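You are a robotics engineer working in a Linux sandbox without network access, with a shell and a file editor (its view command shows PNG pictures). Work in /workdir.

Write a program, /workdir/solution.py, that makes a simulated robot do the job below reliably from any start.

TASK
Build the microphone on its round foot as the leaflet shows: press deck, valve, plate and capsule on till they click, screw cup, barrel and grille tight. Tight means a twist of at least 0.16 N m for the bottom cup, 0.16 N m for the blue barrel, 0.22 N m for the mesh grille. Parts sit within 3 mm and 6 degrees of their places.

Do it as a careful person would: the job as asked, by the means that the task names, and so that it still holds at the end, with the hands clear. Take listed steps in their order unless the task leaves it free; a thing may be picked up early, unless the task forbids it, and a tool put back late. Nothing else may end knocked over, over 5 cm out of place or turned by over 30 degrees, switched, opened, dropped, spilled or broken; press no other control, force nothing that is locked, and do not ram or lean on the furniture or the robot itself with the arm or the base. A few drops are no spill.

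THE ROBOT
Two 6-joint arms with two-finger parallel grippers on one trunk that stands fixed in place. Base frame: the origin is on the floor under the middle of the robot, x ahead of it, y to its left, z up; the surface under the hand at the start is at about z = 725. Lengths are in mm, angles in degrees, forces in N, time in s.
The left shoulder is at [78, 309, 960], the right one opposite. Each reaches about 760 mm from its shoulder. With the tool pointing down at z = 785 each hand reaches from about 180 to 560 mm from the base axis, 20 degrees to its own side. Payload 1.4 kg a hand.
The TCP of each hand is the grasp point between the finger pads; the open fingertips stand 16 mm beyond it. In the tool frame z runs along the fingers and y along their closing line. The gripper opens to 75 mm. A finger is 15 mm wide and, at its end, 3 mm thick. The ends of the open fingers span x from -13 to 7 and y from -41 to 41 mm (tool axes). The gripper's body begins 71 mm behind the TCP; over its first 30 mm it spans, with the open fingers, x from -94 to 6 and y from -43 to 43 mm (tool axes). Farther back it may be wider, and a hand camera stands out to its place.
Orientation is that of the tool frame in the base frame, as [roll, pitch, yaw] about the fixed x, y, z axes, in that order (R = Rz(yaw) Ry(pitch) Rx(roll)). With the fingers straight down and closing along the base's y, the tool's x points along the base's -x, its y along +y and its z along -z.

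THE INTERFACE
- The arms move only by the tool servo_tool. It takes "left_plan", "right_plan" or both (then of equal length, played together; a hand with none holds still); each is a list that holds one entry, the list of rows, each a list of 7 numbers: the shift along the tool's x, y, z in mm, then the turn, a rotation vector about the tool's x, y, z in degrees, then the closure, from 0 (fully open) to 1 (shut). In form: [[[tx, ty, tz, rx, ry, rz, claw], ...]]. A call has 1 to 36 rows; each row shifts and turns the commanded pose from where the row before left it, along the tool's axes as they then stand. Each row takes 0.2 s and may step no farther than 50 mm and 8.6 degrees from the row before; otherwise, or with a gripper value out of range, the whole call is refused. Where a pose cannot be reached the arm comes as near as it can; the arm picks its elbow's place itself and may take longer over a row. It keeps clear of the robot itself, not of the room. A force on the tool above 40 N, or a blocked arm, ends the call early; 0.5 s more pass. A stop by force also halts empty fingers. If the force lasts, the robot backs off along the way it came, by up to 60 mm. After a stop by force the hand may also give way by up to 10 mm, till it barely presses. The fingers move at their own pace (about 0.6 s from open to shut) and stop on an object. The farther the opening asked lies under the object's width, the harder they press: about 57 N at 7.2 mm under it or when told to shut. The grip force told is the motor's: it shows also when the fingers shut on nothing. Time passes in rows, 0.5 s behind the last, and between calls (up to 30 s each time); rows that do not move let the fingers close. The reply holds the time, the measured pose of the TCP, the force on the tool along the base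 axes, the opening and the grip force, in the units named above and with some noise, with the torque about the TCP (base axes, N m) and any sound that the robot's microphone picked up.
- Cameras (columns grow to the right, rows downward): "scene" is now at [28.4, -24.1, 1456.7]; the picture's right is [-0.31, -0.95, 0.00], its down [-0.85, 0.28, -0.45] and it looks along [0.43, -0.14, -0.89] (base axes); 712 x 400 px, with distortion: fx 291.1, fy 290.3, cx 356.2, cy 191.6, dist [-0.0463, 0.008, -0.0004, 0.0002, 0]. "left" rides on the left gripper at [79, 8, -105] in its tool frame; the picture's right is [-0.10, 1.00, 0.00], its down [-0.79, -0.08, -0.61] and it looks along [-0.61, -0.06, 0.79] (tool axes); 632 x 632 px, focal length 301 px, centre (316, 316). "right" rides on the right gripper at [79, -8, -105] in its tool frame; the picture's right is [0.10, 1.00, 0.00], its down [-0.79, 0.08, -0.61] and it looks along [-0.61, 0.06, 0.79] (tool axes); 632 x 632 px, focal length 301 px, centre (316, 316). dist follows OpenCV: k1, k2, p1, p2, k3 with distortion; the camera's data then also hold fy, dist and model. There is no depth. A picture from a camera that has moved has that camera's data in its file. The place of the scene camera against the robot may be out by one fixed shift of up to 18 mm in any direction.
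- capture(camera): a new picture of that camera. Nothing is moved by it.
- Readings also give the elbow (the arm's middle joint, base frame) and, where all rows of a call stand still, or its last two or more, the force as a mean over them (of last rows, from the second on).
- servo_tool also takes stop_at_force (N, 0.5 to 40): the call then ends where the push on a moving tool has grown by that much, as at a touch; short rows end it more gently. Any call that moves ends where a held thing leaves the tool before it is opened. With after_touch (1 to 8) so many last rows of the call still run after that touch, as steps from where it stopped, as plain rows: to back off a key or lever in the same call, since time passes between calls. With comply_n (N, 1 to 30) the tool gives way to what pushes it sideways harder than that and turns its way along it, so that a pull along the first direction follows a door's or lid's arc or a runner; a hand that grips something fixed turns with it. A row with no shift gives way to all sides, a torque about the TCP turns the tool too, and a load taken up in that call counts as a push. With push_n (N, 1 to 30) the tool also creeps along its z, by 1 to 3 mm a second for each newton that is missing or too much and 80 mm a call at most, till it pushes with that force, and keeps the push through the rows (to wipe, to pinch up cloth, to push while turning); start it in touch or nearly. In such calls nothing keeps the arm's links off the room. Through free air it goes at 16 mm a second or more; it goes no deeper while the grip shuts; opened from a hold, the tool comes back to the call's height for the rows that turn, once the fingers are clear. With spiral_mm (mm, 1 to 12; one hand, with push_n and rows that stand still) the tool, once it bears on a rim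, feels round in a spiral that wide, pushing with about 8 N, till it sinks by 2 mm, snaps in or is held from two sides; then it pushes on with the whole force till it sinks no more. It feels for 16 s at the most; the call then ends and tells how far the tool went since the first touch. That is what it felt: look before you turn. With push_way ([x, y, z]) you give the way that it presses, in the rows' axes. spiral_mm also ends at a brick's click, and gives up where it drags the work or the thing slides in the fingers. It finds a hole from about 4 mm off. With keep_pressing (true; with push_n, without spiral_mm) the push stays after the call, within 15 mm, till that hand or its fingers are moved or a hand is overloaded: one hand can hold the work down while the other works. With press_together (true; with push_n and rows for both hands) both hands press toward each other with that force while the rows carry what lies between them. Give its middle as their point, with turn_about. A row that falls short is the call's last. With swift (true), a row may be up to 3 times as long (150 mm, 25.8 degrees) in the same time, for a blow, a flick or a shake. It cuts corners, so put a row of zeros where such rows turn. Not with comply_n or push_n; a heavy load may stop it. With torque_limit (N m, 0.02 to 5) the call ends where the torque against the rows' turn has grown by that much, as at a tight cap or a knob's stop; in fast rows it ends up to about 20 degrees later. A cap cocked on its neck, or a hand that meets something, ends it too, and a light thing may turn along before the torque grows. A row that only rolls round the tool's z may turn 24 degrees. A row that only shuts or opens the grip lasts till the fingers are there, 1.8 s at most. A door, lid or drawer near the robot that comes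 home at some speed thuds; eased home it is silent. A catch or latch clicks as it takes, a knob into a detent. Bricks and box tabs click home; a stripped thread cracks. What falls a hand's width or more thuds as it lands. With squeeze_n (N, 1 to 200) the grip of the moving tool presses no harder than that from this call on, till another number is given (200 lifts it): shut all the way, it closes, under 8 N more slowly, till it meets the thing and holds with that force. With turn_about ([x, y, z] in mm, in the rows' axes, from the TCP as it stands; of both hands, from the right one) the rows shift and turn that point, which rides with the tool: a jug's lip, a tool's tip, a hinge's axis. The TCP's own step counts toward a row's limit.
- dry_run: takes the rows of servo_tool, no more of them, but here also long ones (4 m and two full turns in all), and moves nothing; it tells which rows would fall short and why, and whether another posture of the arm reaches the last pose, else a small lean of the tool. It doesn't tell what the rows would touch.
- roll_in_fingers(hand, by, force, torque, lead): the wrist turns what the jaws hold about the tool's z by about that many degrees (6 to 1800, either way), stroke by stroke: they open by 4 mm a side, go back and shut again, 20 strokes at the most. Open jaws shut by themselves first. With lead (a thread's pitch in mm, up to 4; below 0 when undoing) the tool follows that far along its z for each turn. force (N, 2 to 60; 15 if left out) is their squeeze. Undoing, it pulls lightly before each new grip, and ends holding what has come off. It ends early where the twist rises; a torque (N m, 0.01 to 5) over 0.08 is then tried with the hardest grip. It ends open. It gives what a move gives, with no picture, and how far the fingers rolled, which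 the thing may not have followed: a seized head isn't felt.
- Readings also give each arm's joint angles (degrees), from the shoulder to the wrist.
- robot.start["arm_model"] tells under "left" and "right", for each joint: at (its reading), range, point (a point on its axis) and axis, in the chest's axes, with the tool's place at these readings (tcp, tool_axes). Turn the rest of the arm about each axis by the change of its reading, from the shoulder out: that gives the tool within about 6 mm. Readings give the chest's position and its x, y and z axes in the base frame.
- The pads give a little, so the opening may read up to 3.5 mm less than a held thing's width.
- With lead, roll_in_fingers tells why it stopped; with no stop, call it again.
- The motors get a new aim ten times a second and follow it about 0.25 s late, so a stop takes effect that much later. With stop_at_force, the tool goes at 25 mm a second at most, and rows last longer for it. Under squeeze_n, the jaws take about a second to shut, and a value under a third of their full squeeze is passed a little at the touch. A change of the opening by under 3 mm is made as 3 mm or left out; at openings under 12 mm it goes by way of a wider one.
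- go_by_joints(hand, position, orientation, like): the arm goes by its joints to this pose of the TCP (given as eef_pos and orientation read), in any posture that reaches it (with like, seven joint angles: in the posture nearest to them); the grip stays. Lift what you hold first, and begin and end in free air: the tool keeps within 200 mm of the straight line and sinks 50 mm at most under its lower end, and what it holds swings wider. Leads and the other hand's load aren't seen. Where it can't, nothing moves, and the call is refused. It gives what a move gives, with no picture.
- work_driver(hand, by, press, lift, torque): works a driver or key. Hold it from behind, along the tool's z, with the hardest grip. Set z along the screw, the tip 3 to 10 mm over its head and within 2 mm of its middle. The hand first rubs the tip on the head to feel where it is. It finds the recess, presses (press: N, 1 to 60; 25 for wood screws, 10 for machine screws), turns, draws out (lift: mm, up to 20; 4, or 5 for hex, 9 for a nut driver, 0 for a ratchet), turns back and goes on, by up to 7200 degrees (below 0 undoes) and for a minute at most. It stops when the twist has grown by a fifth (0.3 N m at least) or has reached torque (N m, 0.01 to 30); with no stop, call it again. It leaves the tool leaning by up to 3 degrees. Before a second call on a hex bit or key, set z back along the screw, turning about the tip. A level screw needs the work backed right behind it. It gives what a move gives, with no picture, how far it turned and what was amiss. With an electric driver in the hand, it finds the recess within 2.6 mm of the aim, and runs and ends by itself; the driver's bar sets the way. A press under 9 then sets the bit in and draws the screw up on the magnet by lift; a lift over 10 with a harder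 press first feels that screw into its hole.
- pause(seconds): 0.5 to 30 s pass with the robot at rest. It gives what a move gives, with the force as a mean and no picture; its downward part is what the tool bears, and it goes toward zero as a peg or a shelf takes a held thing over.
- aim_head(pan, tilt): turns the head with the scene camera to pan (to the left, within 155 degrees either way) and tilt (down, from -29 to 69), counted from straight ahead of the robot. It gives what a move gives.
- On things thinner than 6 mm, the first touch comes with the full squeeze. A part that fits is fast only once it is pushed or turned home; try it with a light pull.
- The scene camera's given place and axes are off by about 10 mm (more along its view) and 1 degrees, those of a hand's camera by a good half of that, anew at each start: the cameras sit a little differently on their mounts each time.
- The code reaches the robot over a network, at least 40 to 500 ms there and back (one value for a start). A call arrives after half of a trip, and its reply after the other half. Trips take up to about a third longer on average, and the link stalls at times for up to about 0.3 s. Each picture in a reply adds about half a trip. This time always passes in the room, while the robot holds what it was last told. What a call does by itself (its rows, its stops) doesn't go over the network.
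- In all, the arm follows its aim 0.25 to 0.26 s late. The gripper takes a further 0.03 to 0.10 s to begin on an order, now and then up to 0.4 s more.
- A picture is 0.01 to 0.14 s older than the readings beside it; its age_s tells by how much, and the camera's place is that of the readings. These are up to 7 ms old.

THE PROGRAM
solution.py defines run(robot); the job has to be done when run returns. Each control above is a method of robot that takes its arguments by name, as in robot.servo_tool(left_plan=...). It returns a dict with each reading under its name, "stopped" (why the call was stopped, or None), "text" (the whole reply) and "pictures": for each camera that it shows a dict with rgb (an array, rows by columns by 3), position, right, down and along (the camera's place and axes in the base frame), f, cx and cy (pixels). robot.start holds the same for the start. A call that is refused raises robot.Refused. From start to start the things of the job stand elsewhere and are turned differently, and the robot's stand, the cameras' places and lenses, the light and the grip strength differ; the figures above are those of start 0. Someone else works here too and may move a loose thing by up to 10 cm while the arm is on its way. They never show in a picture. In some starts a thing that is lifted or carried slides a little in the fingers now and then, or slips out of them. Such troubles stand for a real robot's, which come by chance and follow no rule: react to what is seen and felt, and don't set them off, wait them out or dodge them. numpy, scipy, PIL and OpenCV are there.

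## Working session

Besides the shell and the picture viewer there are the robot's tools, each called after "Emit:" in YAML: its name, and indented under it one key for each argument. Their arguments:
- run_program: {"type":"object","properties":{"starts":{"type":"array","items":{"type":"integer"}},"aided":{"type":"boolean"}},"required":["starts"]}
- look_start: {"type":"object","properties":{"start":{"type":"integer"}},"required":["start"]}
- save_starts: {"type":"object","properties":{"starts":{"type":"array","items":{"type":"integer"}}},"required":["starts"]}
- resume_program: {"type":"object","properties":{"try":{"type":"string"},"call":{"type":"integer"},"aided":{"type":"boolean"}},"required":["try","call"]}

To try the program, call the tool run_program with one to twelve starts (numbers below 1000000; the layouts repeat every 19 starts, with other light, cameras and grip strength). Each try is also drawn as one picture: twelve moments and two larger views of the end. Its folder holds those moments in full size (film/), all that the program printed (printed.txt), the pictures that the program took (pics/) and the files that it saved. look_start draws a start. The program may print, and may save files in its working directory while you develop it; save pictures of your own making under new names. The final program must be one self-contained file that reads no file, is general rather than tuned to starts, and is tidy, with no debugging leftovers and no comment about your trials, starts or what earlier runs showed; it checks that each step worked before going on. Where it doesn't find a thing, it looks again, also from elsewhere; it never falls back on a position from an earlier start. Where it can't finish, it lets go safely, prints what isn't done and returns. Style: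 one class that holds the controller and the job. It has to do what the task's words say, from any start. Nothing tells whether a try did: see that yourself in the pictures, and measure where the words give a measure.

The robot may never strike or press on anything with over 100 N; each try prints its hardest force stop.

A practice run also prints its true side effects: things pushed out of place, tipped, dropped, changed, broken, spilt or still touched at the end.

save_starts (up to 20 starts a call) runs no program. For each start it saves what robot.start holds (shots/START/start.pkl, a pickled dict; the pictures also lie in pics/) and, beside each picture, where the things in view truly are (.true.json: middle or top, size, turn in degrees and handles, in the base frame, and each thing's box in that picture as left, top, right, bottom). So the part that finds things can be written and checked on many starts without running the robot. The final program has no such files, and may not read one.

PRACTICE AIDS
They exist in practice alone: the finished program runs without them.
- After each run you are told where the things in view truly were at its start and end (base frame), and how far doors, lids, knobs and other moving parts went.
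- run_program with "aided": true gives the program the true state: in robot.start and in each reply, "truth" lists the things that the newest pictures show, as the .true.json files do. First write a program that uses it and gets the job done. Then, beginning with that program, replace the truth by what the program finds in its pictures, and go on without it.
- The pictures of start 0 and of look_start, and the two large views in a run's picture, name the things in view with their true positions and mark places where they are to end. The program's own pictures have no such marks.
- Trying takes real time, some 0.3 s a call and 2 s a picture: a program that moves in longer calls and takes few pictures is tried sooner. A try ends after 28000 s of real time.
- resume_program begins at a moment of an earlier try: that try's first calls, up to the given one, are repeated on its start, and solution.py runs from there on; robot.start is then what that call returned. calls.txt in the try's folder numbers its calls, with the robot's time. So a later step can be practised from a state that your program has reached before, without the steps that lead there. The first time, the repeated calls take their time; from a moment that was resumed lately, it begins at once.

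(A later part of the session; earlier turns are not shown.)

```bash
cd /workdir; cat src/e_search* src/m_est*
```

```text
# ---------------------------------------------------------------- searching pictures for things

# Colours against the board's blue: means and deviations of log red/green, log blue/green and log brightness.
COLOURS = {"board": ((0.02, -0.02, -0.1), (0.04, 0.04, 0.4)), "table": ((0.42, -0.47, 0.1), (0.045, 0.08, 0.45)),
           "black": ((0.29, -0.19, -0.95), (0.04, 0.05, 0.35)), "grey": ((0.3, -0.26, -0.1), (0.04, 0.06, 0.45)),
           "blue": ((0.11, -0.09, -0.45), (0.05, 0.04, 0.25)), "yellow": ((0.54, -1.3, 0.15), (0.07, 0.17, 0.3)),
           "red": ((1.1, -0.1, -1.0), (0.35, 0.1, 0.45)), "green": ((-0.3, -0.52, -0.55), (0.18, 0.12, 0.35)),
           "copper": ((0.68, -0.68, -0.4), (0.08, 0.11, 0.4)), "gold": ((0.5, -0.98, -0.2), (0.07, 0.2, 0.5)),
           "brown": ((0.55, -0.38, -1.1), (0.08, 0.06, 0.4)), "glass": ((0.22, -0.16, -0.65), (0.07, 0.06, 0.35))}

# The things in the order of the search: their colours, and how far from upright they rest, unless they fall and if so.
LOOKS = {"foot": (["black"], [0], []), "ring": (["red"], [0], []), "windscreen": (["yellow"], [0], [90, 180]),
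         "card": (["green"], [0], [84, 96]), "transformer": (["copper"], [0], [90, 180]),
         "capsule": (["gold"], [98], [0]), "barrel": (["blue"], [0, 90, 90, 90], [180]),
         "plate": (["black"], [0], [155]), "rack": (["grey"], [0], []), "cup": (["grey"], [0], [90, 180]),
         "deck": (["grey", "brown"], [0], [90, 160]), "grille": ([], [0, 90, 90, 90], [180]),
         "valve": (["glass"], [0, 90, 90], []), "stand": (["grey"], [0], [])}


def colour_odds(view, colours, blue):
    """How likely each pixel is to show one of the colours and not the board, which has that blue, or the table."""
    hues = cv2.transform(np.log((cv2.blur(view.rgb, (3, 3)) + np.float32(10)) / blue),
                         np.float32([[1, -1, 0], [0, -1, 1], [0, 1, 0]]))

    def density(colour):
        mean, deviation = np.float32(COLOURS[colour])
        off = cv2.transform(hues, np.c_[np.diag(1 / deviation), -mean / deviation])
        return np.exp(-0.5 * np.einsum("ijk,ijk->ij", off, off)) / np.sqrt(deviation.prod())
    own = sum(map(density, colours))
    return own / (own + density("board") + density("table") + 2)


def mesh_odds(view):
    """How likely each pixel is to show wire mesh, which has corners all over."""
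    corners = cv2.cornerMinEigenVal(np.log(view.rgb.mean(2, dtype=np.float32) + 30), 5)
    corners = cv2.morphologyEx(corners, cv2.MORPH_OPEN, np.ones((11, 11), np.uint8))
    return corners ** 2 / (corners ** 2 + 0.006 ** 2)


def pin_evidence(view, pose):
    """Above zero if the valve's pins, fine lines along its axis, show at the end where the pose has them."""
    along, across = np.mgrid[0.5:45.3:0.25, -9:9.1:0.25, 0:1][:2]
    points = along * UP + across * unit(np.cross(UP, inv(pose)[:3, 3]))
    strip = np.log(cv2.remap(view.rgb, project(view, apply(pose, points)).astype(np.float32), None, cv2.INTER_CUBIC).mean(2) + 20)

    def lines(fine, coarse):
        detail = cv2.GaussianBlur(strip, (0, 0), fine[0], sigmaY=fine[1]) - cv2.GaussianBlur(strip, (0, 0), coarse[0], sigmaY=coarse[1])
        return np.log(np.abs(detail)[:, 16:-16].mean(1) + 0.005)
    profile = lines((1, 2), (3, 2)) - 0.7 * lines((2, 1), (2, 3))
    return (profile - profile[::-1])[13:48].mean()


@lru_cache(maxsize=None)
def templates(name):
    """A thing's outline, its directions and points within it, for every 10 degrees of slope and 15 of heading."""
    thing, table = model_of(name), np.zeros((19, 24, 3, 48, 3), np.float32)
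    shares = (np.arange(48) + 0.5) / 48
    screen = np.random.default_rng(0).uniform(-1, 1, (600, 3)) * [thing.radius, thing.radius, 0]
    for i, j in np.ndindex(table.shape[:2]):
        if j and name in ROUND:
            table[i, j] = table[i, 0] @ turn("z", 15 * j).T
            continue
        R = turn("z", 15 * j) @ turn("y", 10 * i + 0.5)
        eye, inside = thing.middle + 280 * R[:, 2], thing.middle + screen @ R.T
        points, directions, weights = outline(thing.shape, eye)
        k = np.searchsorted(np.cumsum(weights), shares * weights.sum())
        inside = np.r_[inside[hidden(thing.shape, inside + 0.3 * (inside - eye), eye)], [thing.middle]]
        table[i, j] = points[k], directions[k], np.resize(inside, (48, 3))
    return table


def template_scores(view, name, poses, blur):
    """Sums of the edge strength and the colour that a thing meets at many poses, each with its weight."""
    totals = np.zeros((4, len(poses)))
    centres = apply(poses, model_of(name).middle)
    k = np.flatnonzero(in_picture(view, centres) & (length(centres) < 500))
    poses, eyes = poses[k].astype(np.float32), -(centres[k, None] @ poses[k, :3, :3])[:, 0]
    rows = templates(name)[np.round(lean(eyes) / 10).astype(int), np.round(heading(eyes) / 15).astype(int) % 24]
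    points = apply(poses, rows[:, 0])
    normals = edge_normals(points, rows[:, 1] @ np.swapaxes(poses[:, :3, :3], 1, 2))
    pixels = project(view, points)
    edge, face = pixel_indices(view, pixels), pixel_indices(view, project(view, apply(poses, rows[:, 2, ::2])))
    strengths = map_scores(view, pixels, normals, blur) * view.open[edge]
    sums = strengths, view.open[edge], view.odds[face] * view.open[face], view.open[face]
    totals[:, k] = [values.mean(1) * np.minimum(1, (280 / length(eyes)) ** 3) for values in sums]
    return totals

class MicrophoneBuilder:
    """The controller of both arms, and the job."""

    def __init__(self, robot):
        self.robot = robot
        self.arms = {hand: Record(slot=30 * k, errors=np.zeros((5, 6)), q=np.zeros(6), motors=np.zeros(6), way=np.zeros(6),
                                  closure=0.0, held=None, load=0.0, load_point=(0, 0, 0), in_step=False,
                                  blue=np.float32([110, 140, 160]))
                     for k, hand in enumerate(HANDS)}
        self.fitted, self.fallen, self.fast, self.pins = [], set(), False, 0
        self.random = np.random.default_rng(0)
        self.start_filter()
        self.read(robot.start)
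        for arm in self.arms.values():
            arm.aim = arm.motors

    # ------------------------------------------------------------ where the arms and things truly are

    def start_filter(self):
        """Each arm's errors: its base, joint zeros, joint sag, camera mount and what changes with the posture.

        Together they leave the TCP near its reading over the table; the left arm fixes the base frame."""
        sigmas = []
        for free in (0.001, 1):
            sigmas += [25, 25, 15, *(RAD * np.array([0.7, 0.7, free])), 0.6 * free, 0.7, 0.9, 2.8, 2.3, 2.3,
                       0.001, 0.05, 0.1, 0.3, 0.3, 0.3, 5, 5, 8, *[0.65 * RAD] * 3, *np.sqrt(DRIFT.diagonal())]
        self.things, self.cov = {}, np.diag(np.square(sigmas))
        for hand, sigma in zip(HANDS, ([0.5, 0.5, 3.5], [4.5, 7, 3.5])):
            T = tool_pose(hand, (400, SHOULDERS[hand][1] / 2, 785))
            rows = (adjoint(inv(frame(p=T[:3, 3]))) @ self.tool_rows(hand, inverse(hand, T)))[:3]
            self.correct(rows, np.diag(np.power(sigma, -2.0)), np.zeros(3))

    def read(self, reply):
        self.reply = reply
        self.listen(reply)
        for hand, arm in self.arms.items():
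            T = frame(Rotation.from_euler("xyz", reply[hand + "_orientation"], degrees=True).as_matrix(),
                      reply[hand + "_eef_pos"])
            motors = inverse(hand, T, reach=np.inf)
            self.fade_drift(hand, np.exp(-np.abs(motors - arm.motors).max() / 15))
            arm.motors, arm.q = motors, arm.q.clip(motors - BACKLASH, motors + BACKLASH)
            arm.width, arm.force = reply[hand + "_gripper_width"], np.array(reply[hand + "_force"])

    def listen(self, reply):
        """Notes the snap of a part that clicks home, and the pop of one that comes off again."""
        heard = reply.get("heard", "")
        self.fast = (self.fast or "snap" in heard or "click" in heard) and heard.rfind("pop") <= heard.rfind("snap")

    def fade_drift(self, hand, kept):
        arm = self.arms[hand]
        k = slice(arm.slot + 24, arm.slot + 30)
        arm.errors[4] *= kept
        self.cov[k] *= kept
        self.cov[:, k] *= kept
        self.cov[k, k] += (1 - kept ** 2) * DRIFT

    def base(self, hand):
        return frame(p=SHOULDERS[hand]) @ nudge(self.arms[hand].errors[0]) @ frame(p=-SHOULDERS[hand])

    def bent(self, hand, q):
        """By how much the links stand off the joint readings."""
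        arm = self.arms[hand]
        levers = sag_levers(hand, q)
        if arm.load:
            levers = levers + joint_torques(hand, q, arm.load_point, -UP * arm.load) / 1000
        return arm.errors[1] + (SAG + arm.errors[2]) * levers + 0.12 * np.tanh(levers / 0.14) * [0, 0, 0, 1, 1, 1]

    def tool(self, hand, q=None):
        q = self.arms[hand].q if q is None else q
        return self.base(hand) @ forward(hand, q + self.bent(hand, q)) @ nudge(self.arms[hand].errors[4])

    def joints_for(self, hand, T):
        """The joint readings at which the tool truly has the pose T."""
        errors = self.arms[hand].errors
        q = inverse(hand, inv(self.base(hand)) @ T @ inv(nudge(errors[4])))
        return q - self.bent(hand, q - errors[1])

    def pose(self, name):
        if name in HANDS:
            return self.tool(name)
        thing = self.things[name]
        return self.pose(thing.holder) @ thing.pose if thing.holder else thing.pose

    def middle(self, name):
        return apply(self.pose(name), self.things[name].middle)

    def camera(self, view):
        return self.tool(view.hand, view.q[view.hand]) @ MOUNTS[view.hand] @ nudge(self.arms[view.hand].errors[3])

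    def tool_rows(self, hand, q):
        """How the tool's true pose depends on the filter's state."""
        rows, k = np.zeros((6, len(self.cov))), self.arms[hand].slot
        joints = twists(hand, q + self.bent(hand, q)).T * RAD
        rows[:, k:k + 18] = np.hstack([adjoint(frame(p=SHOULDERS[hand])), joints, joints * sag_levers(hand, q)])
        rows[:, k + 24:k + 30] = adjoint(self.tool(hand, q))
        return rows

    def pose_rows(self, name, q):
        """How the pose of a thing or hand depends on the filter's state."""
        if name in HANDS:
            return self.tool_rows(name, q[name])
        thing = self.things[name]
        rows = self.pose_rows(thing.holder, q) if thing.holder else np.zeros((6, len(self.cov)))
        rows[:, thing.slot:thing.slot + 6] += adjoint(self.pose(name))
        return rows

    def set_thing(self, name, pose, covariance, holder=None):
        """Starts the estimate of a thing afresh, in the frame of what holds it: a hand, the foot or nothing."""
        if name not in self.things:
            self.things[name] = Record(slot=len(self.cov), **vars(model_of(name)))
            self.cov = np.pad(self.cov, (0, 6))
        thing = self.things[name]
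        thing.pose, thing.holder, thing.lost = pose, holder, False
        self.cov[thing.slot:thing.slot + 6] = self.cov[:, thing.slot:thing.slot + 6] = 0
        self.add_doubt(name, covariance)

    def add_doubt(self, name, covariance):
        k = slice(self.things[name].slot, self.things[name].slot + 6)
        counts = np.array([1, 1, 1, 1, 1, name not in ROUND])
        self.cov[k, k] += covariance * np.outer(counts, counts)

    def correct(self, rows, information, pull):
        """A Kalman update, in information form, from a measurement of the rows."""
        shared = self.cov @ rows.T
        gain = shared @ np.linalg.inv(np.eye(len(rows)) + information @ rows @ shared)
        self.cov -= gain @ information @ shared.T
        self.cov = (self.cov + self.cov.T) / 2
        self.shift_state(gain @ pull)
        return gain @ pull

    def shift_state(self, step):
        for arm in self.arms.values():
            arm.errors += step[arm.slot:arm.slot + 30].reshape(5, 6)
        for thing in self.things.values():
            thing.pose = thing.pose @ nudge(step[thing.slot:thing.slot + 6])

    # ------------------------------------------------------------ looking

    def view_of(self, hand, picture):
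        view = make_view(picture["rgb"], picture["f"], np.array([picture["cx"], picture["cy"]]) - 0.5)
        view.hand, view.q = hand, {h: arm.q for h, arm in self.arms.items()}
        view.grippers = {h: gripper(arm.width) for h, arm in self.arms.items()}
        return view

    def photograph(self, hand):
        reply = self.robot.capture(camera=hand)
        self.listen(reply)
        return self.view_of(hand, reply["pictures"][hand])

    def blockers(self, view, name):
        """All that may stand in front of a thing, with poses in the camera's frame."""
        back = inv(self.camera(view))
        return ([(view.grippers[h], back @ self.tool(h, view.q[h])) for h in HANDS if h != name]
                + [(t.shape, back @ self.pose(n)) for n, t in self.things.items()
                   if n not in (name, "board") and not t.lost])

    def as_seen(self, view, name):
        """A thing's pose in the camera's frame, and how that depends on the filter's state."""
        camera, k = self.camera(view), self.arms[view.hand].slot
        rows = self.pose_rows(name, view.q) - self.pose_rows(view.hand, view.q)
        rows[:, k + 18:k + 24] -= adjoint(camera)
        pose = self.tool(name, view.q[name]) if name in HANDS else self.pose(name)
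        return inv(camera) @ pose, adjoint(inv(pose)) @ rows

    def compare(self, view, name, doubt=0):
        """Matches a thing, or the camera's own fingers, near its estimate; None if too little is in view."""
        seen, rows = self.as_seen(view, name)
        shape = view.grippers[name] if name in HANDS else self.things[name].shape
        blockers = self.blockers(view, name)
        points = visible_edges(view, shape, seen, blockers)[0]
        if len(points) < 20:
            return None
        floor = model_doubt(seen, points)
        prior = rows @ self.cov @ rows.T + floor + doubt
        fit = match(view, shape, seen, prior, blockers)
        return fit and Record(rows=rows, floor=floor, prior=prior, **vars(fit))

    def observe(self, view, name, least=0.3):
        """Learns from a thing's match if that is good, and tells whether it is."""
        fit = self.compare(view, name)
        if not fit or fit.score < (0.6 if name in HANDS else least) or fit.surprise > 25:
            return False
        soften = np.linalg.inv(np.eye(6) + fit.information @ fit.floor)
        self.correct(fit.rows, soften @ fit.information, soften @ (fit.information + np.linalg.inv(fit.prior)) @ fit.x)
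        view.found[name] = fit.score
        return True

    def find_fingers(self, views):
        """The first measure of a camera's place on its hand; it is least sure along the view."""
        hand, tries = views[0].hand, []
        mount = self.arms[hand].errors[3]
        for view in views:
            for mount[2] in (-18, -9, 0, 9, 18):
                tries.append((self.compare(view, hand).score, mount[2], view))
        _, mount[2], view = max(tries, key=lambda entry: entry[0])
        self.observe(view, hand)

    def revisit(self, view):
        """Makes an earlier picture usable: what changes with the posture is unknown for it."""
        self.fade_drift(view.hand, 0)
        return view

    def pixels_of(self, view, points):
        """The pixel indices of points given in the base frame, and whether the camera sees them past its own hand."""
        back = inv(self.camera(view))
        seen, own = apply(back, points), back @ self.tool(view.hand, view.q[view.hand])
        free = in_picture(view, seen)
        free[free] = ~hidden(view.grippers[view.hand], apply(inv(own), seen[free]), inv(own)[:3, 3])
        return pixel_indices(view, project(view, seen)), free

    def rim_offsets(self, view, reach):
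        """How far out the blue ends at points of the board's rim, and how that depends on the filter's state."""
        points, directions = SHAPES["board"][0].edges[::4, :3], SHAPES["board"][0].edges[::4, 3:6]
        outward = np.cross(directions, UP)
        outward *= np.sign((outward * points).sum(1))[:, None]
        probes = points[:, None] + np.linspace(-reach, reach, 24)[:, None] * outward[:, None]
        pixels, free = self.pixels_of(view, apply(self.pose("board"), probes))
        offsets = (2 * view.blue[pixels].mean(1) - 1) * reach
        seen, rows = self.as_seen(view, "board")
        slopes = pixel_slopes(view, seen, points, edge_normals(apply(seen, points), directions @ seen[:3, :3].T))
        gain = (slopes[:, :3] * outward).sum(1)
        k = free.all(1) & (np.abs(gain) > 0.4)
        return offsets[k], slopes[k] / gain[k, None] @ rows

    def find_board(self, views):
        """Finds the blue board, whose rim gives the first calibration of both arms."""
        grid = np.stack(np.meshgrid(np.arange(200, 850, 5), np.arange(-550, 500, 5), TABLE_Z, indexing="ij"), -1)[:, :, 0]
        votes = np.zeros(grid.shape[:2])
        for view in views:
            self.observe(view, view.hand)
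            blue = cv2.blur(blueness(view.rgb), (3, 3))
            view.blue = (blue / np.median(np.r_[blue[blue > 0.03], 0.2]) * 4 - 0.5).clip(0, 1)
            pixels, free = self.pixels_of(view, grid)
            votes += (2 * view.blue[pixels] - 1) * free
        fits = cv2.blur(np.tanh(votes), (136, 60), borderType=cv2.BORDER_CONSTANT)
        if fits.max() < 0.4:
            return False
        self.set_thing("board", frame(p=grid.reshape(-1, 3)[fits.argmax()]), spread([15, 15, 0], [0, 0, 1.5]))
        prior, step = self.cov, np.zeros(len(self.cov))
        for reach in np.repeat([45, 25, 14, 8, 5], 3):
            offsets, rows = map(np.concatenate, zip(*(self.rim_offsets(view, reach) for view in views)))
            weighted = rows.T * (1 - (offsets / reach) ** 2) ** 2 / ((0.3 * reach) ** 2 + offsets ** 2)
            self.shift_state(-step)
            self.cov = prior.copy()
            step = self.correct(np.eye(len(step)), weighted @ rows, weighted @ (offsets + rows @ step))
        return True
```

```bash
cd /workdir; cat src/m_find* src/n_move*
```

```text
    def cover(self, view, shape, pose):
        """Leaves what a shape covers in a view out of searches."""
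        seen = inv(self.camera(view)) @ pose
        for body in shape:
            points = apply(seen, body_points(body))
            pixels = project(view, points[points[:, 2] > 10]).clip(-3000, 3000).astype(np.int32)
            if len(pixels) > 2 and not body.clear:
                cv2.fillConvexPoly(view.open, cv2.convexHull(pixels), 0)
                cv2.polylines(view.open, [cv2.convexHull(pixels)], True, 0, 3)

    def prepare(self, view, name):
        """Marks the pixels that may show a thing: they have its colours and show nothing known."""
        view.open = np.pad(np.ones((2 * view.centre - 9).astype(int)[::-1], np.uint8), 5)
        for hand in HANDS:
            self.cover(view, view.grippers[hand], self.tool(hand, view.q[hand]))
        for other, thing in self.things.items():
            if other not in (name, "board") and thing.holder != name and not thing.lost:
                self.cover(view, thing.shape, self.pose(other))
        rim = apply(inv(self.camera(view)) @ self.pose("board"), SHAPES["board"][0].edges[:, :3] + [[[0, 0, 0]], [[0, 0, -12]]])
        for u, v in project(view, rim[in_picture(view, rim)]).astype(int).tolist():
            cv2.circle(view.open, (u, v), 4, 0, -1)
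        pixels, free = self.pixels_of(view, apply(self.pose("board"), np.mgrid[-140:141:20, -330:331:20, 12:13].T))
        arm = self.arms[view.hand]
        if free.sum() > 40:
            arm.blue = np.median(view.rgb[pixels][free], 0).astype(np.float32) + 10
        view.odds = mesh_odds(view) if name == "grille" else colour_odds(view, LOOKS[name][0], arm.blue)

    def at_rest(self, name, states):
        """Resting poses from x, y, heading, tilt, roll and the tip over the board's edge; and which are near that edge."""
        thing, board = model_of(name), self.pose("board")
        x, y, yaw, tilt, roll, tip = states.T
        local = apply(inv(board), np.c_[x, y, 0 * x])[:, :2]
        beyond = np.abs(local) - [150, 340]
        outward = heading(np.sign(local) * (beyond == beyond.max(1)[:, None])) + heading(board[:3, 0])
        at_edge = np.abs(beyond.max(1)) < thing.radius
        R = (turn("z", outward) @ turn("y", tip.clip(0, 50) * at_edge) @ turn("z", yaw - outward)
             @ turn("x", tilt) @ turn("z", roll * (tilt == 90) * (name == "deck")))
        poses = frame(R, np.c_[x, y, 0 * x] - R @ thing.middle)
        hull = apply(inv(board) @ poses, thing.hull)
        floor = 12 * (1 - (np.abs(hull[..., :2]) - [150, 340]).max(-1) / 2).clip(0, 1)
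        return rise((floor - hull[..., 2]).max(1)) @ poses, at_edge

    def likeliest(self, name, views, spots):
        """The resting pose near the spots that fits the views best, found by rounds of random tries."""
        random, thing = self.random, model_of(name)
        tilts = LOOKS[name][1] + LOOKS[name][2] * (name in self.fallen)
        for view in views:
            self.prepare(view, name)
        backs = [inv(self.camera(view)) for view in views]
        evidence, count, window = -1, 0.3, (int(0.6 * thing.radius) + 30 * (name == "ring") + 5,) * 2
        for view, back in zip(views, backs):
            pixels = pixel_indices(view, project(view, apply(back, spots)))
            evidence += np.log(cv2.blur(view.odds * view.open, window)[pixels] + 0.02) * view.open[pixels]
            count += view.open[pixels]
        odds, n = np.exp(2.5 * evidence / count), 6000
        states = np.c_[spots[random.choice(len(spots), n, p=odds / odds.sum()), :2] + random.normal(0, 5, (n, 2)),
                       random.uniform(0, 360, n), random.choice(tilts, n), random.uniform(0, 360, n),
                       random.uniform(-45, 45, n)]
        for stage, size in enumerate((5, 3, 2, 1.5, 1, 0.7, 0)):
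            poses, at_edge = self.at_rest(name, states)
            edges, edge_weight, colour, colour_weight = sum(
                template_scores(view, name, back @ poses, 2.5 if stage < 3 else 1) for view, back in zip(views, backs))
            scores = edges / (edge_weight + 0.3) + 0.25 * colour / (colour_weight + 0.3) - 0.015 * at_edge * (states[:, 5] > 0)
            order = np.argsort(-scores)
            if not size:
                pose = poses[order[0]]
                firm = pose[2, 2] > 0.999 and not at_edge[order[0]] and name not in ("valve", "card")
                doubt = ([2.5, 2.5, 0.4], [0.5, 0.5, 4]) if firm else ([3, 3, 2], 5)
                return Record(pose=pose, doubt=level_spread(pose, thing.middle, *doubt), score=scores[order[0]])
            kinds = np.unique(np.round(states[order, :4] / [14, 14, 90, 30]), axis=0, return_index=True)[1]
            best = states[order[np.sort(kinds)[:100 // 2 ** stage + 3]]]
            tries = random.normal(0, size, (1200 // len(best), *best.shape)) * ([1, 1, 0, 0, 0, 0] + np.array([0, 0, 70, 0, 70, 70]) / thing.radius)
            states = np.r_[best, (best + tries).reshape(-1, 6)]

    def spots(self, around=(0, 0), reach=np.inf):
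        """Points over the board and the table in front of it."""
        x, y = self.pose("board")[:2, 3]
        spots = np.mgrid[196:x + 140:6, y - 375:y + 376:6, TABLE_Z + 23:TABLE_Z + 24].reshape(3, -1).T
        distances = length(spots[:, :2] - around[:2])
        return spots[distances < reach + distances.min()]

    def find(self, name, views):
        """Searches the views for a thing; True if the best guess is good enough."""
        found = self.likeliest(name, views, self.spots())
        if name in self.fitted:
            found.pose[:3, :3] = self.pose(name)[:3, :3]
        self.set_thing(name, found.pose, found.doubt)
        self.last_score = found.score
        near = sorted(views, key=lambda view: length(self.middle(name) - self.camera(view)[:3, 3]))[:6]
        seen = any([self.observe(self.revisit(view), name) for view in near])
        self.things[name].lost = found.score < (0.15 if seen else 0.25)
        return not self.things[name].lost

    def reconsider(self, view, name):
        """Takes up a pose near by that fits a close view clearly better than the estimate; True if there is one."""
        thing, back, old = self.things[name], inv(self.camera(view)), self.pose(name)
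        rival = self.likeliest(name, [view], self.spots(self.middle(name), 125))
        fit = match(view, thing.shape, back @ rival.pose, rival.doubt, self.blockers(view, name))
        self.rival = rival.score, fit and fit.score
        if not fit or rival.score < 0.15 or fit.score < view.found.get(name, 0.23) + 0.07:
            return False
        self.set_thing(name, rival.pose @ nudge(fit.x), rival.doubt)
        self.observe(view, name)
        self.pins = 0
        return length(apply(self.pose(name) - old, thing.middle)) > 8 or lean(self.pose(name)[:3, 2], old[:3, 2]) > 12

    def check_pins(self, view):
        """Turns the estimate of a lying valve end for end if its pins show at the other end; True if so."""
        thing = self.things["valve"]
        self.pins += pin_evidence(view, inv(self.camera(view)) @ self.pose("valve")) * (thing.pose[2, 2] < 0.7)
        if self.pins >= 0:
            return False
        self.pins, pose = -self.pins, thing.pose @ frame(turn("x", 180), (0, 0, 45.6))
        self.set_thing("valve", pose, level_spread(pose, thing.middle, 2, 3))
        self.observe(view, "valve")
        return True

    # ------------------------------------------------------------ keeping clear

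    def balls(self, hand, q, width):
        """The middles and radii of balls that cover the arm; the fingers' come first."""
        frames = [self.base(hand) @ T for T in link_frames(hand, q + self.bent(hand, q))]
        finger = FINGER_BALLS + [0, width / 2, 0, 0]
        local = np.vstack([finger, finger * [1, -1, 1, 1], HAND_BALLS])
        middles = [apply(frames[-1], local[:, :3])] + [apply(frames[k], np.array([p])) for k, p, _ in ARM_BALLS]
        return np.concatenate(middles, -2), np.r_[local[:, 3], [radius for _, _, radius in ARM_BALLS]]

    def room_at(self, points, skip=(), limit=85):
        """The distance of points from the table, its surroundings and all things that aren't held."""
        room = np.minimum(points[..., 2] - TABLE_Z, shape_distance(SURROUNDINGS, points, limit))
        low, high = points.reshape(-1, 3).min(0), points.reshape(-1, 3).max(0)
        for name, thing in self.things.items():
            if name in skip or thing.holder in HANDS or thing.lost:
                continue
            middle = self.middle(name)
            if length(middle - middle.clip(low, high)) < limit + thing.radius:
                distance = shape_distance(thing.shape, apply(inv(self.pose(name)), points), limit)
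                room = np.minimum(room, distance - 1.5 * (name != "board"))
        return room

    def clearance(self, hand, q, width, skip=(), carried=None):
        """How far the arm, and points that ride on the tool, are from all obstacles at each posture."""
        room, reachable = np.full(q.shape[:-1], -50.0), joint_room(q) > 3
        if reachable.any():
            middles, radii = self.balls(hand, q[reachable], width)
            if carried is not None:
                middles = np.concatenate([middles, apply(self.tool(hand, q[reachable]), carried)], -2)
                radii = np.r_[radii, np.zeros(len(carried))]
            room[reachable] = np.minimum((self.room_at(middles, skip) - radii).min(-1), 30)
        return room

    def apart(self, hand, q, other_q):
        """How near the arm comes to the other arm, at each of its postures."""
        own, own_radii = self.balls(hand, q, 75)
        other, other_radii = self.balls(OTHER[hand], other_q, 75)
        distances = length(own[..., None, :] - other.reshape(-1, 3)) - own_radii[:, None]
        return (distances - np.resize(other_radii, distances.shape[-1])).min((-1, -2))

    def route(self, hand, goal, width):
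        """A short path of postures to the goal; it goes round the other arm only while that holds something."""
        arm, other = self.arms[hand], self.arms[OTHER[hand]]
        carried = apply(self.things[arm.held].pose, self.things[arm.held].skin) if arm.held else None
        random = np.random.default_rng(0)
        choices = [np.array([arm.q, goal])]
        for k in range(480):
            vias = arm.q + np.outer([[0.5], [0, 1], [0.2, 0.8]][k % 3], goal - arm.q)
            lift = (REST[hand] - vias) * [0, 1, 1, 1, 0.5, 0] if k % 2 else np.array([0, -35, 7, 18, 0, 0])
            vias += lift * random.random((len(vias), 1)) + random.normal(0, 18 * random.random(), vias.shape) * [1, 1, 1.2, 1.5, 0.5, 1]
            choices.append(np.array([arm.q, *np.clip(vias, LIMITS[0] + 6, LIMITS[1] - 6), goal]))
        choices.sort(key=lambda corners: length(np.diff(corners, axis=0) * [1, 1, 1, 0.7, 0.5, 0.3]).sum())
        best, best_margin = None, -np.inf
        for corners in choices:
            path = fill(corners, 3)
            room = self.clearance(hand, path, width, carried=carried)
            if other.held:
                room = np.minimum(room, self.apart(hand, path, other.q) - ARMS_APART + 22)
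            gone = np.cumsum(np.r_[0, length(np.diff(self.tool(hand, path)[:, :3, 3], axis=0))])
            wanted = np.minimum(np.minimum(room[0] + gone / 6, room[-1] + (gone[-1] - gone) / 6) - 2, 22)
            if (room - wanted).min() > best_margin:
                best, best_margin = path, (room - wanted).min()
            if best_margin >= 0:
                break
        if best_margin < -8:
            raise RuntimeError(f"the {hand} hand finds no clear way")
        return best

    # ------------------------------------------------------------ moving

    def send(self, hand, aims, still=0, **options):
        """Leads the commanded pose through joint aims; False if the robot stopped or fell short."""
        arm, rows = self.arms[hand], []
        poses = forward(hand, np.vstack([arm.aim, *aims]))
        for start, end in zip(poses, poses[1:]):
            step = gap(start, end) / [1, 1, 1, RAD, RAD, RAD]
            n = int(max(length(step[:3]) / 49.5, length(step[3:]) / 8.5)) + 1
            rows += [[*(step.reshape(2, 3) @ T[:3, :3] / n).ravel().tolist(), arm.closure]
                     for T in blend(start, end, np.arange(n) / n)]
        rows += [[0, 0, 0, 0, 0, 0, arm.closure]] * still
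        arm.aim = aims[-1] if len(aims) else arm.aim
        for k in range(0, len(rows), 36):
            self.read(self.robot.servo_tool(**{hand + "_plan": [rows[k:k + 36]]}, **options))
            halted = bool(self.reply["stopped"]) or "out of reach" in self.reply["text"]
            if halted:
                arm.aim, arm.way, arm.in_step = arm.motors, np.zeros(6), False
            if arm.held and arm.width < 0.5 * arm.held_width - 0.2:
                name, arm.held, arm.load = arm.held, None, 0
                self.lose(name, "has slipped out of the fingers")
            if halted:
                return False
        return True

    def get_in_step(self, hand):
        """Rows only change the commanded pose, so after a stop it is set outright, in free air."""
        arm = self.arms[hand]
        aim = arm.q + self.lead(hand, arm.q, np.zeros(6))
        T = forward(hand, aim)
        angles = Rotation.from_matrix(T[:3, :3]).as_euler("xyz", degrees=True)
        try:
            self.read(self.robot.go_by_joints(hand=hand, position=T[:3, 3].tolist(), orientation=angles.tolist(),
                                              like=self.reply[hand + "_joint angles"]))
        except self.robot.Refused:
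            return
        arm.aim, arm.way, arm.in_step = aim, np.zeros(6), True

    def lead(self, hand, q, way):
        """How far the aim has to lead the soft joints to bear the load and to keep them sliding a way."""
        arm = self.arms[hand]
        bearing = joint_torques(hand, q, arm.load_point, UP * arm.load) / STIFFNESS
        friction = FRICTION + 0.13 * np.abs(bearing) * (arm.load > 0)
        return bearing + friction * way + np.eye(6)[1] * (0.013 * max(q[1], 0) * way[1] - 0.28)

    def follow(self, hand, path, still=0, smoothly=True, loads=None, **options):
        """Moves along postures; smoothly keeps what the aims stand off their usual lead at the start."""
        arm, aims, last = self.arms[hand], [], self.arms[hand].q
        bias = (arm.aim - arm.q - self.lead(hand, arm.q, arm.way)).clip(-0.4, 0.4) * smoothly
        for k, q in enumerate(path):
            moves = np.abs(q - last) > 0.1
            arm.way, last = np.where(moves, np.sign(q - last), arm.way), np.where(moves, q, last)
            arm.load, bias = arm.load if loads is None else loads[k], bias * np.where(moves, 0.5, 1)
            aims.append(q + bias + self.lead(hand, q, arm.way))
            arm.q = np.where(np.abs(q - path[-1]) > 0.7, q, arm.q)
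        return self.send(hand, aims, still, **options)

    def make_way(self, hand, path):
        """Sends the other arm to its rest if it stands in the way."""
        other = OTHER[hand]
        if not self.arms[other].held and self.apart(hand, path[::2], self.arms[other].q).min() < ARMS_APART:
            self.follow(other, paced(other, self.route(other, REST[other], self.arms[other].width), 45))

    def travel(self, hand, goal, opening=None):
        """Goes to a posture through free air, with the other arm out of the way."""
        arm = self.arms[hand]
        for _ in range(2):
            if not arm.in_step:
                self.get_in_step(hand)
            path = self.route(hand, goal, max(arm.width, opening or 0))
            self.make_way(hand, path)
            if opening is not None:
                arm.closure = 1 - opening / 75
            if self.follow(hand, paced(hand, path, 45), still=2, smoothly=False):
                return True
            self.line(hand, rise(25) @ self.tool(hand))
        raise RuntimeError(f"the {hand} hand is held up on its way")

    def line(self, hand, T, step=20, still=2, **options):
        """Moves the tool straight to a pose, in rows of about a step."""
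        start = self.tool(hand)
        n = int(max(length(gap(start, T)[:3]) / 5, length(gap(start, T)[3:]) / RAD / 2)) + 2
        path = self.joints_for(hand, blend(start, T, np.linspace(0, 1, n)))
        path = path[np.minimum.accumulate(joint_room(path)) > 1]
        return len(path) > 1 and self.follow(hand, paced(hand, path, step), still, **options)

    def step_joints(self, hand, steps):
        """Turns some joints a little; the others stay stuck in their friction."""
        arm = self.arms[hand]
        way = np.where(steps != 0, np.sign(steps), arm.way)
        slack, arm.way = 0.9 * (self.lead(hand, arm.q, way) - self.lead(hand, arm.q, arm.way)), way
        return self.send(hand, [arm.aim + slack + steps], still=2)

    def corrections(self, hand, T, point, dipping):
        """The joint steps toward a pose, sparing the jerky joints, and how far off the point is without them.

        When dipping, the shoulder's step is still to come, and what it will make good isn't counted."""
        here = self.tool(hand)
        about = adjoint(frame(p=-apply(here, point)))
        weights = np.r_[1, 1, 1 if dipping else 0.7, 1.1 / RAD, 1.1 / RAD, 0.8 / RAD]
        slopes = weights[:, None] * (about @ twists(hand, self.arms[hand].q).T * RAD)
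        miss = weights * np.r_[apply(T - here, point), gap(here, T)[3:]]
        options = []
        for used in np.ndindex(2, 2, 2):
            used = np.r_[used, 1, 1, 1] + np.eye(6)[1] * dipping > 0
            steps = np.linalg.lstsq(slopes * used, miss, rcond=1e-3)[0] * used
            options.append((length(miss - slopes @ steps) ** 2 + JERKINESS ** 2 @ used, steps))
        steps = min(options, key=lambda option: option[0])[1]
        left = miss - slopes[:, 1] * steps[1] * dipping
        return steps, max(length(left[:3]), length(left[3:]) / 2.5)

    def settle(self, hand, T, within, point=np.zeros(3), tries=6, dipping=False):
        """Brings a point of the tool to where it would be at the pose, unless it is blocked; gives the steps left."""
        arm = self.arms[hand]
        for k in range(tries + 1):
            steps, miss = self.corrections(hand, T, point, dipping)
            blocked = np.abs(arm.aim - arm.motors - self.lead(hand, arm.q, arm.way)).max() > 2.5
            if k == tries or miss < within * (1 + k / 8) or blocked:
                return steps
            steps[1] *= not dipping
            self.step_joints(hand, 0.9 * steps.clip(-3, 3) * (np.abs(steps) > [0.1, 0.1, 0.1, 0.07, 0.1, 0.5]))

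    def dip(self, hand, T, point, beyond):
        """Lines up from just above a pose, then comes down on it by the shoulder alone, which keeps the line."""
        arm, reach = self.arms[hand], length((T[:3, 3] - SHOULDERS[hand])[:2])
        step = max(self.settle(hand, T, 0.45, point, 8, dipping=True)[1] + beyond / reach / RAD, 0.1)
        arm.way = np.eye(6)[1]
        start = arm.motors + self.lead(hand, arm.q, arm.way)
        self.send(hand, start + np.outer([0, 0.4, 0.7, 1], arm.way * step), still=2)

    def grip(self, hand, opening, squeeze=200):
        self.arms[hand].closure = float(np.clip(1 - opening / 75, 0, 1))
        self.send(hand, [], still=1, squeeze_n=squeeze)
        return self.arms[hand].width
```

```bash
cd /workdir; cat src/o_plan* src/r_job* src/z_run*
```

```text
    # ------------------------------------------------------------ choosing grasps and places

    def strain(self, hand, tools, width, heights, skip=(), least=0.9):
        """How awkward it is to come down to each tool pose; infinite where it can't be done."""
        result = np.full(len(tools), np.inf)
        q = self.joints_for(hand, rise(np.array(heights, float))[:, None] @ tools)
        k = np.flatnonzero(joint_room(q).min(0) > 3)
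        if len(k):
            q = q[:, k]
            room = self.clearance(hand, q, width, skip)
            tight = 2 * (3 - room[0]).clip(0) + (12 - room[-1]).clip(0)
            result[k] = np.where(room.min(0) > least, tight, np.inf) + (
                length(tools[k, :2, 3] - SHOULDERS[hand][:2]) / 25 + (15 - joint_room(q).min(0)).clip(0)
                + np.abs(q[0, :, 4]) / 12 + np.abs(q[0, :, 5]) / 25)
        return result

    def picks(self, name, pose):
        """The ways in which a hand can pinch a part at a pose, best first."""
        part, found = PARTS[name], []
        first = heading(pose[2, :3]) if name in ROUND or name == "deck" else 0
        spins = {"card": [0, 180], "capsule": [90, 270]}.get(name, first + np.arange(0, 360, 15))
        kinds = np.array([(rank, *grip, slant, angle) for rank, grip in enumerate(part.grips)
                          for slant in np.arange(-135, 136, 7.5) for angle in spins])
        rank, height, depth, slant, angle = kinds.T
        grasps = spin(angle) @ rise(height) @ frame(turn("y", -slant) @ DOWN) @ rise(-depth)
        tools = pose @ grasps
        steep, slope = lean(-tools[:, :3, 2]), np.abs(lean(tools[:, :3, 1]) - 90)
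        for hand in HANDS:
            k = np.flatnonzero((steep < 62) & (slope < 25))
            for cramped, spare in enumerate((22, 14, 9)):
                opening = min(75, part.width + spare)
                cost = self.strain(hand, tools[k], opening, (0, 10, 25, 55))
                cost += 4 * rank[k] + steep[k] / 6 + slope[k] / 2 + 5 * cramped
                found += [Record(hand=hand, grasp=grasps[i], kind=(hand, rank[i], slant[i]), slant=slant[i],
                                 opening=opening, cost=c) for i, c in zip(k, cost) if c < np.inf]
                k = k[cost == np.inf]
        return sorted(found, key=lambda pick: pick.cost)

    def place_of(self, name):
        """Where a part is on the stack, or is going to be."""
        if name in self.fitted:
            return self.pose(name)
        return self.place_of(PARTS[name].on) @ frame(p=PARTS[name].seat) if PARTS[name].on else frame(p=self.site)

    def seats(self, name):
        """The poses that a part may take on the stack."""
        turns = np.arange(0, 360, 180 if name == "card" else 10)
        return self.place_of(PARTS[name].on) @ frame(p=PARTS[name].seat) @ spin(turns)

    def seat_strain(self, name, hand, grasp, least=0.9):
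        part, tools = PARTS[name], self.seats(name) @ grasp
        return self.strain(hand, tools, part.width + 8, (0, part.entry, part.over + HEADROOM), (name,), least)

    def free_spots(self, name):
        """Points on the bare table in front of the board where a part has room."""
        radius = self.things[name].radius
        spots = np.mgrid[260:480:20, -340:341:20, TABLE_Z:TABLE_Z + 1].reshape(3, -1).T
        front = apply(inv(self.things["board"].pose), spots)[:, 0] < -150 - PARTS[name].width / 2 - 12
        spots = spots[front & (length(spots[:, :2] - self.site[:2]) > WORK_ROOM + radius)]
        room = np.min([length((spots - self.middle(n))[:, :2]) - t.radius for n, t in self.things.items()
                       if n not in (name, "board") and not t.lost], 0) - radius
        return spots[room > 15], (45 - room[room > 15]).clip(0) / 3

    def plan(self, name, just_aside=False):
        """The best next move for a part: a pick, and where to put it down if it can't be fitted from there."""
        part = PARTS[name]
        picks = self.picks(name, self.pose(name))
        kinds = list({pick.kind: pick for pick in reversed(picks)}.values())
        kinds.sort(key=lambda pick: pick.cost)
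        ready = [] if just_aside else [pick for pick in (kinds if name != "card" else picks)
                                       if abs(pick.slant) <= part.slant][:24]
        for pick in ready:
            pick.total = pick.cost + self.seat_strain(name, pick.hand, pick.grasp).min() + abs(pick.slant) / 10
        if ready and min(pick.total for pick in ready) < np.inf:
            return min(ready, key=lambda pick: pick.total), None
        return self.staging(name, kinds)

    def staging(self, name, picks):
        """A pick, and a pose on the table from which the part is better taken again."""
        part, (spots, crowding) = PARTS[name], self.free_spots(name)
        top = rise(part.grips[0][0] + part.grips[0][1]) @ frame(DOWN)
        upright = (frame(p=spots)[:, None] @ spin(np.arange(0, 360, 20))).reshape(-1, 4, 4)
        after = np.min([self.strain(hand, upright @ top, part.width + 14, (5, 55), (name,)).reshape(len(spots), -1).min(1)
                        + min(self.seat_strain(name, hand, top).min(), 90) for hand in HANDS], 0) + crowding
        options = []
        if name != "valve" and name != "capsule":
            k = np.repeat(after <= np.sort(after)[:60].max(initial=0), 18)
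            for pick in [pick for pick in picks if abs(pick.slant) <= 75][:14]:
                cost = self.strain(pick.hand, upright[k] @ pick.grasp, min(75, part.width + 14), (0, 25, 55), (name,))
                cost += np.repeat(after, 18)[k] + pick.cost + abs(pick.slant) / 10
                options.append((cost.min(initial=np.inf), pick, upright[k][cost.argmin()] if len(cost) else None))
        if options and min(cost for cost, _, _ in options) < np.inf:
            return min(options, key=lambda option: option[0])[1:]
        return self.laying(name, picks, spots, crowding)

    def laying(self, name, picks, spots, crowding):
        """A pick, and a pose in which the part lies so that a hand can turn it upright."""
        thing, options = self.things[name], []
        for pick in [pick for pick in picks if abs(pick.slant) > 25][:6]:
            up = -unit(pick.grasp[:3, 2] * [1, 1, 0])
            lying = frame(turn("y", 8 * (name == "capsule")) @ [UP, np.cross(up, UP), up]) @ frame(p=-thing.middle)
            lying = rise(-apply(lying, thing.skin)[:, 2].min()) @ lying
            poses = (frame(p=spots)[:, None] @ spin(np.arange(0, 360, 30)) @ lying).reshape(-1, 4, 4)
            cost = self.strain(pick.hand, poses @ pick.grasp, pick.opening, (0, 25, 55), (name,))
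            cost += np.repeat(crowding, 12) + pick.cost
            for way in range(12):
                k = 12 * cost[way::12].argmin() + way
                options += [(cost[k], pick, poses[k])] * int(cost[k] < np.inf)
        best, kept = None, thing.pose
        for cost, pick, pose in sorted(options, key=lambda option: option[0])[:24]:
            thing.pose = pose
            cost += min((p.cost for p in self.picks(name, pose) if abs(p.slant) <= 52.5), default=200)
            if best is None or cost < best[0]:
                best = cost, pick, pose
        thing.pose = kept
        if best is None:
            raise RuntimeError(f"no hand can take the {name}")
        return best[1:]


    # ------------------------------------------------------------ the job

    def viewpoints(self, scatter=0):
        """Postures from which the hands' cameras see the whole table between them."""
        points = []
        for hand, side in zip(HANDS, (1, -1)):
            for x, y in SURVEY:
                dx, dy, yaw = self.random.uniform(-scatter, scatter, 3)
                q = inverse(hand, tool_pose(hand, np.add((x + dx, side * y + dy, 890), np.outer([0, 30, 60], UP)), yaw, 15))
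                points += [(hand, posture) for posture in q[self.clearance(hand, q, 75) > 15][:1]]
        return points

    def views_from(self, points):
        """Pictures from those viewpoints that the hands get to."""
        for hand, q in points:
            with suppress(RuntimeError):
                self.travel(hand, q, 75)
                yield self.photograph(hand)

    def survey(self):
        """Finds the board and all things on and before it."""
        for scatter in (0, 35, 50):
            views = list(self.views_from(self.viewpoints(scatter)))
            for hand in HANDS * (not scatter):
                self.find_fingers([view for view in views if view.hand == hand][1::3])
            if "board" in self.things or self.find_board(views):
                for name in LOOKS:
                    if name not in self.things or self.things[name].lost:
                        self.find(name, views)
                if not any(self.things[name].lost for name in PARTS):
                    return
        if "board" not in self.things:
            raise RuntimeError("the parts board isn't to be seen")

    def find_on_stack(self, name):
        """Looks whether a part that was lost at the stack is in its fit."""
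        part, last = PARTS[name], self.pose(name)
        if part.on not in self.fitted or length(self.offset(name)[:2]) > 30:
            return False
        seat = self.seat(name)
        self.stack(name, seat @ rise(part.thread), spread([0.7, 0.7, 3], [3, 3, 5]))
        for hand in HANDS:
            self.watch(hand, apply(seat, UP * part.entry), self.arms[OTHER[hand]].q[None])
        if self.look_at_work(name).get(name, 0) < 0.4:
            self.set_thing(name, last, spread(30, 30))
            self.things[name].lost = True
        return not self.things[name].lost

    def locate(self, name):
        """Seeks a lost part, first where it was and then from farther and farther away."""
        last = self.middle(name)
        if self.find_on_stack(name):
            return
        for scatter in (0, 35, 50):
            points, views = self.viewpoints(scatter), []
            points.sort(key=lambda point: length(forward(*point)[:3, 3] - last - [30, 0, 0]))
            for view in self.views_from(points):
                views.append(view)
                self.observe(view, view.hand)
                if len(views) % 3 == 0 and self.find(name, views):
                    return
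        raise RuntimeError(f"the {name} isn't to be seen")

    def choose_site(self):
        """A place for the foot that both hands reach, with few parts in the way; gives those parts."""
        sites = np.mgrid[265:311:5, -70:1:10, TABLE_Z:TABLE_Z + 1].reshape(3, -1).T
        sites = sites[apply(inv(self.pose("board")), sites)[:, 0] < -150 - 62 - 18]
        names = list(PARTS)[1:]
        near = np.array([length((sites - self.middle(n))[:, :2]) < WORK_ROOM + self.things[n].radius for n in names])
        k = (near.sum(0) + length(sites[:, :2] - (285, -30)) / 40).argmin()
        self.site = sites[k]
        return [name for name, close in zip(names, near[:, k]) if close]

    def place_foot(self, name):
        """Carries the foot to the site in one sweep: its weight bends the arm so far that a halt counts as blocked."""
        poses, options = frame(p=self.site) @ spin(np.arange(0, 360, 15)), []
        for pick in self.picks(name, self.pose(name))[:40]:
            costs = self.strain(pick.hand, poses @ pick.grasp, 42, (0, 25, 55), (name,)) + pick.cost
            options.append((costs.min(), pick, poses[costs.argmin()]))
        _, pick, pose = min(options, key=lambda option: option[0])
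        hand = pick.hand
        self.travel(OTHER[hand], REST[OTHER[hand]], 75)
        if not self.approach(name, pick):
            raise RuntimeError("the foot has been moved")
        self.pinch(name, pick)
        down = self.joints_for(hand, rise(np.array([30.0, 19, 10, 4, 0, -2, -3, -3])) @ pose @ pick.grasp)
        across = self.route(hand, down[0], self.arms[hand].width)
        self.make_way(hand, np.r_[across, down])
        path = np.r_[[across[0]] * 2, paced(hand, across, 30)[:-1], down]
        self.follow(hand, path, still=2, loads=FOOT_WEIGHT * np.r_[0.35, 0.7, np.ones(len(path) - 5), 0.7, 0.3, 0])
        self.leave(name, pose, doubt=5)
        if length(self.pose(name)[:2, 3] - self.site[:2]) > 20:
            raise RuntimeError("the foot hasn't got to its place")
        self.fitted.append(name)

    def fetch(self, name, just_aside=False):
        """Takes a part so that it can be fitted, putting it down for a new grasp where need be."""
        for _ in range(8):
            pick, place = self.plan(name, just_aside)
            if self.approach(name, pick):
                self.take(name, pick)
                if place is not None:
                    self.put_down(name, place)
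                if place is None or just_aside:
                    return
        raise RuntimeError(f"no hand gets a good hold of the {name}")

    def put_aside(self, name):
        self.fetch(name, just_aside=True)

    def recover(self):
        """Frees the hands after a trouble: a part stays in its fit if it is in, or else goes back where it was."""
        for hand, arm in self.arms.items():
            name = arm.held
            if name == "foot":
                self.leave(name, frame(p=self.site), doubt=10)
            elif name and self.is_in(name, PARTS[name].entry):
                self.release(name)
            elif name:
                self.lean_on(hand, 0)
                if PARTS[name].on in self.fitted and length(self.offset(name)[:2]) < 15:
                    self.line(hand, self.tool_at_seat(name, PARTS[name].over + HEADROOM))
                self.put_down(name, arm.taken_from)
            elif arm.width < 70 and arm.closure == 1:
                self.let_go(hand, 60, 25)

    def persist(self, step, name):
        """Does a step for a part, and tries it afresh after a trouble."""
        troubles = RuntimeError, ValueError, self.robot.Refused
        for _ in range(6):
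            try:
                for needed in ("foot", name):
                    if self.things[needed].lost:
                        self.locate(needed)
                return step(name)
            except troubles as trouble:
                print(f"Trouble: {trouble}.")
                with suppress(*troubles):
                    self.recover()
        raise RuntimeError(f"the tries with the {name} are used up")

    def withdraw(self):
        """Lowers and lets go of anything that is still held, and takes both hands clear."""
        for hand, arm in self.arms.items():
            with suppress(RuntimeError, ValueError, self.robot.Refused):
                if arm.held:
                    thing = self.things[arm.held]
                    room = self.room_at(apply(self.pose(arm.held), thing.skin), limit=300).min()
                    self.line(hand, rise(-room) @ self.tool(hand), step=8)
                    self.let_go(hand, 75)
                self.travel(hand, REST[hand], 75)

    def build(self):
        try:
            self.survey()
            for name in self.choose_site():
                self.persist(self.put_aside, name)
            self.persist(self.place_foot, "foot")
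            for name in list(PARTS)[1:]:
                self.persist(self.mount, name)
            print("The microphone is built.")
        except (RuntimeError, ValueError, self.robot.Refused) as trouble:
            print(f"Not done, as {trouble}: {', '.join(name for name in PARTS if name not in self.fitted)}.")
        self.withdraw()


def run(robot):
    MicrophoneBuilder(robot).build()
```

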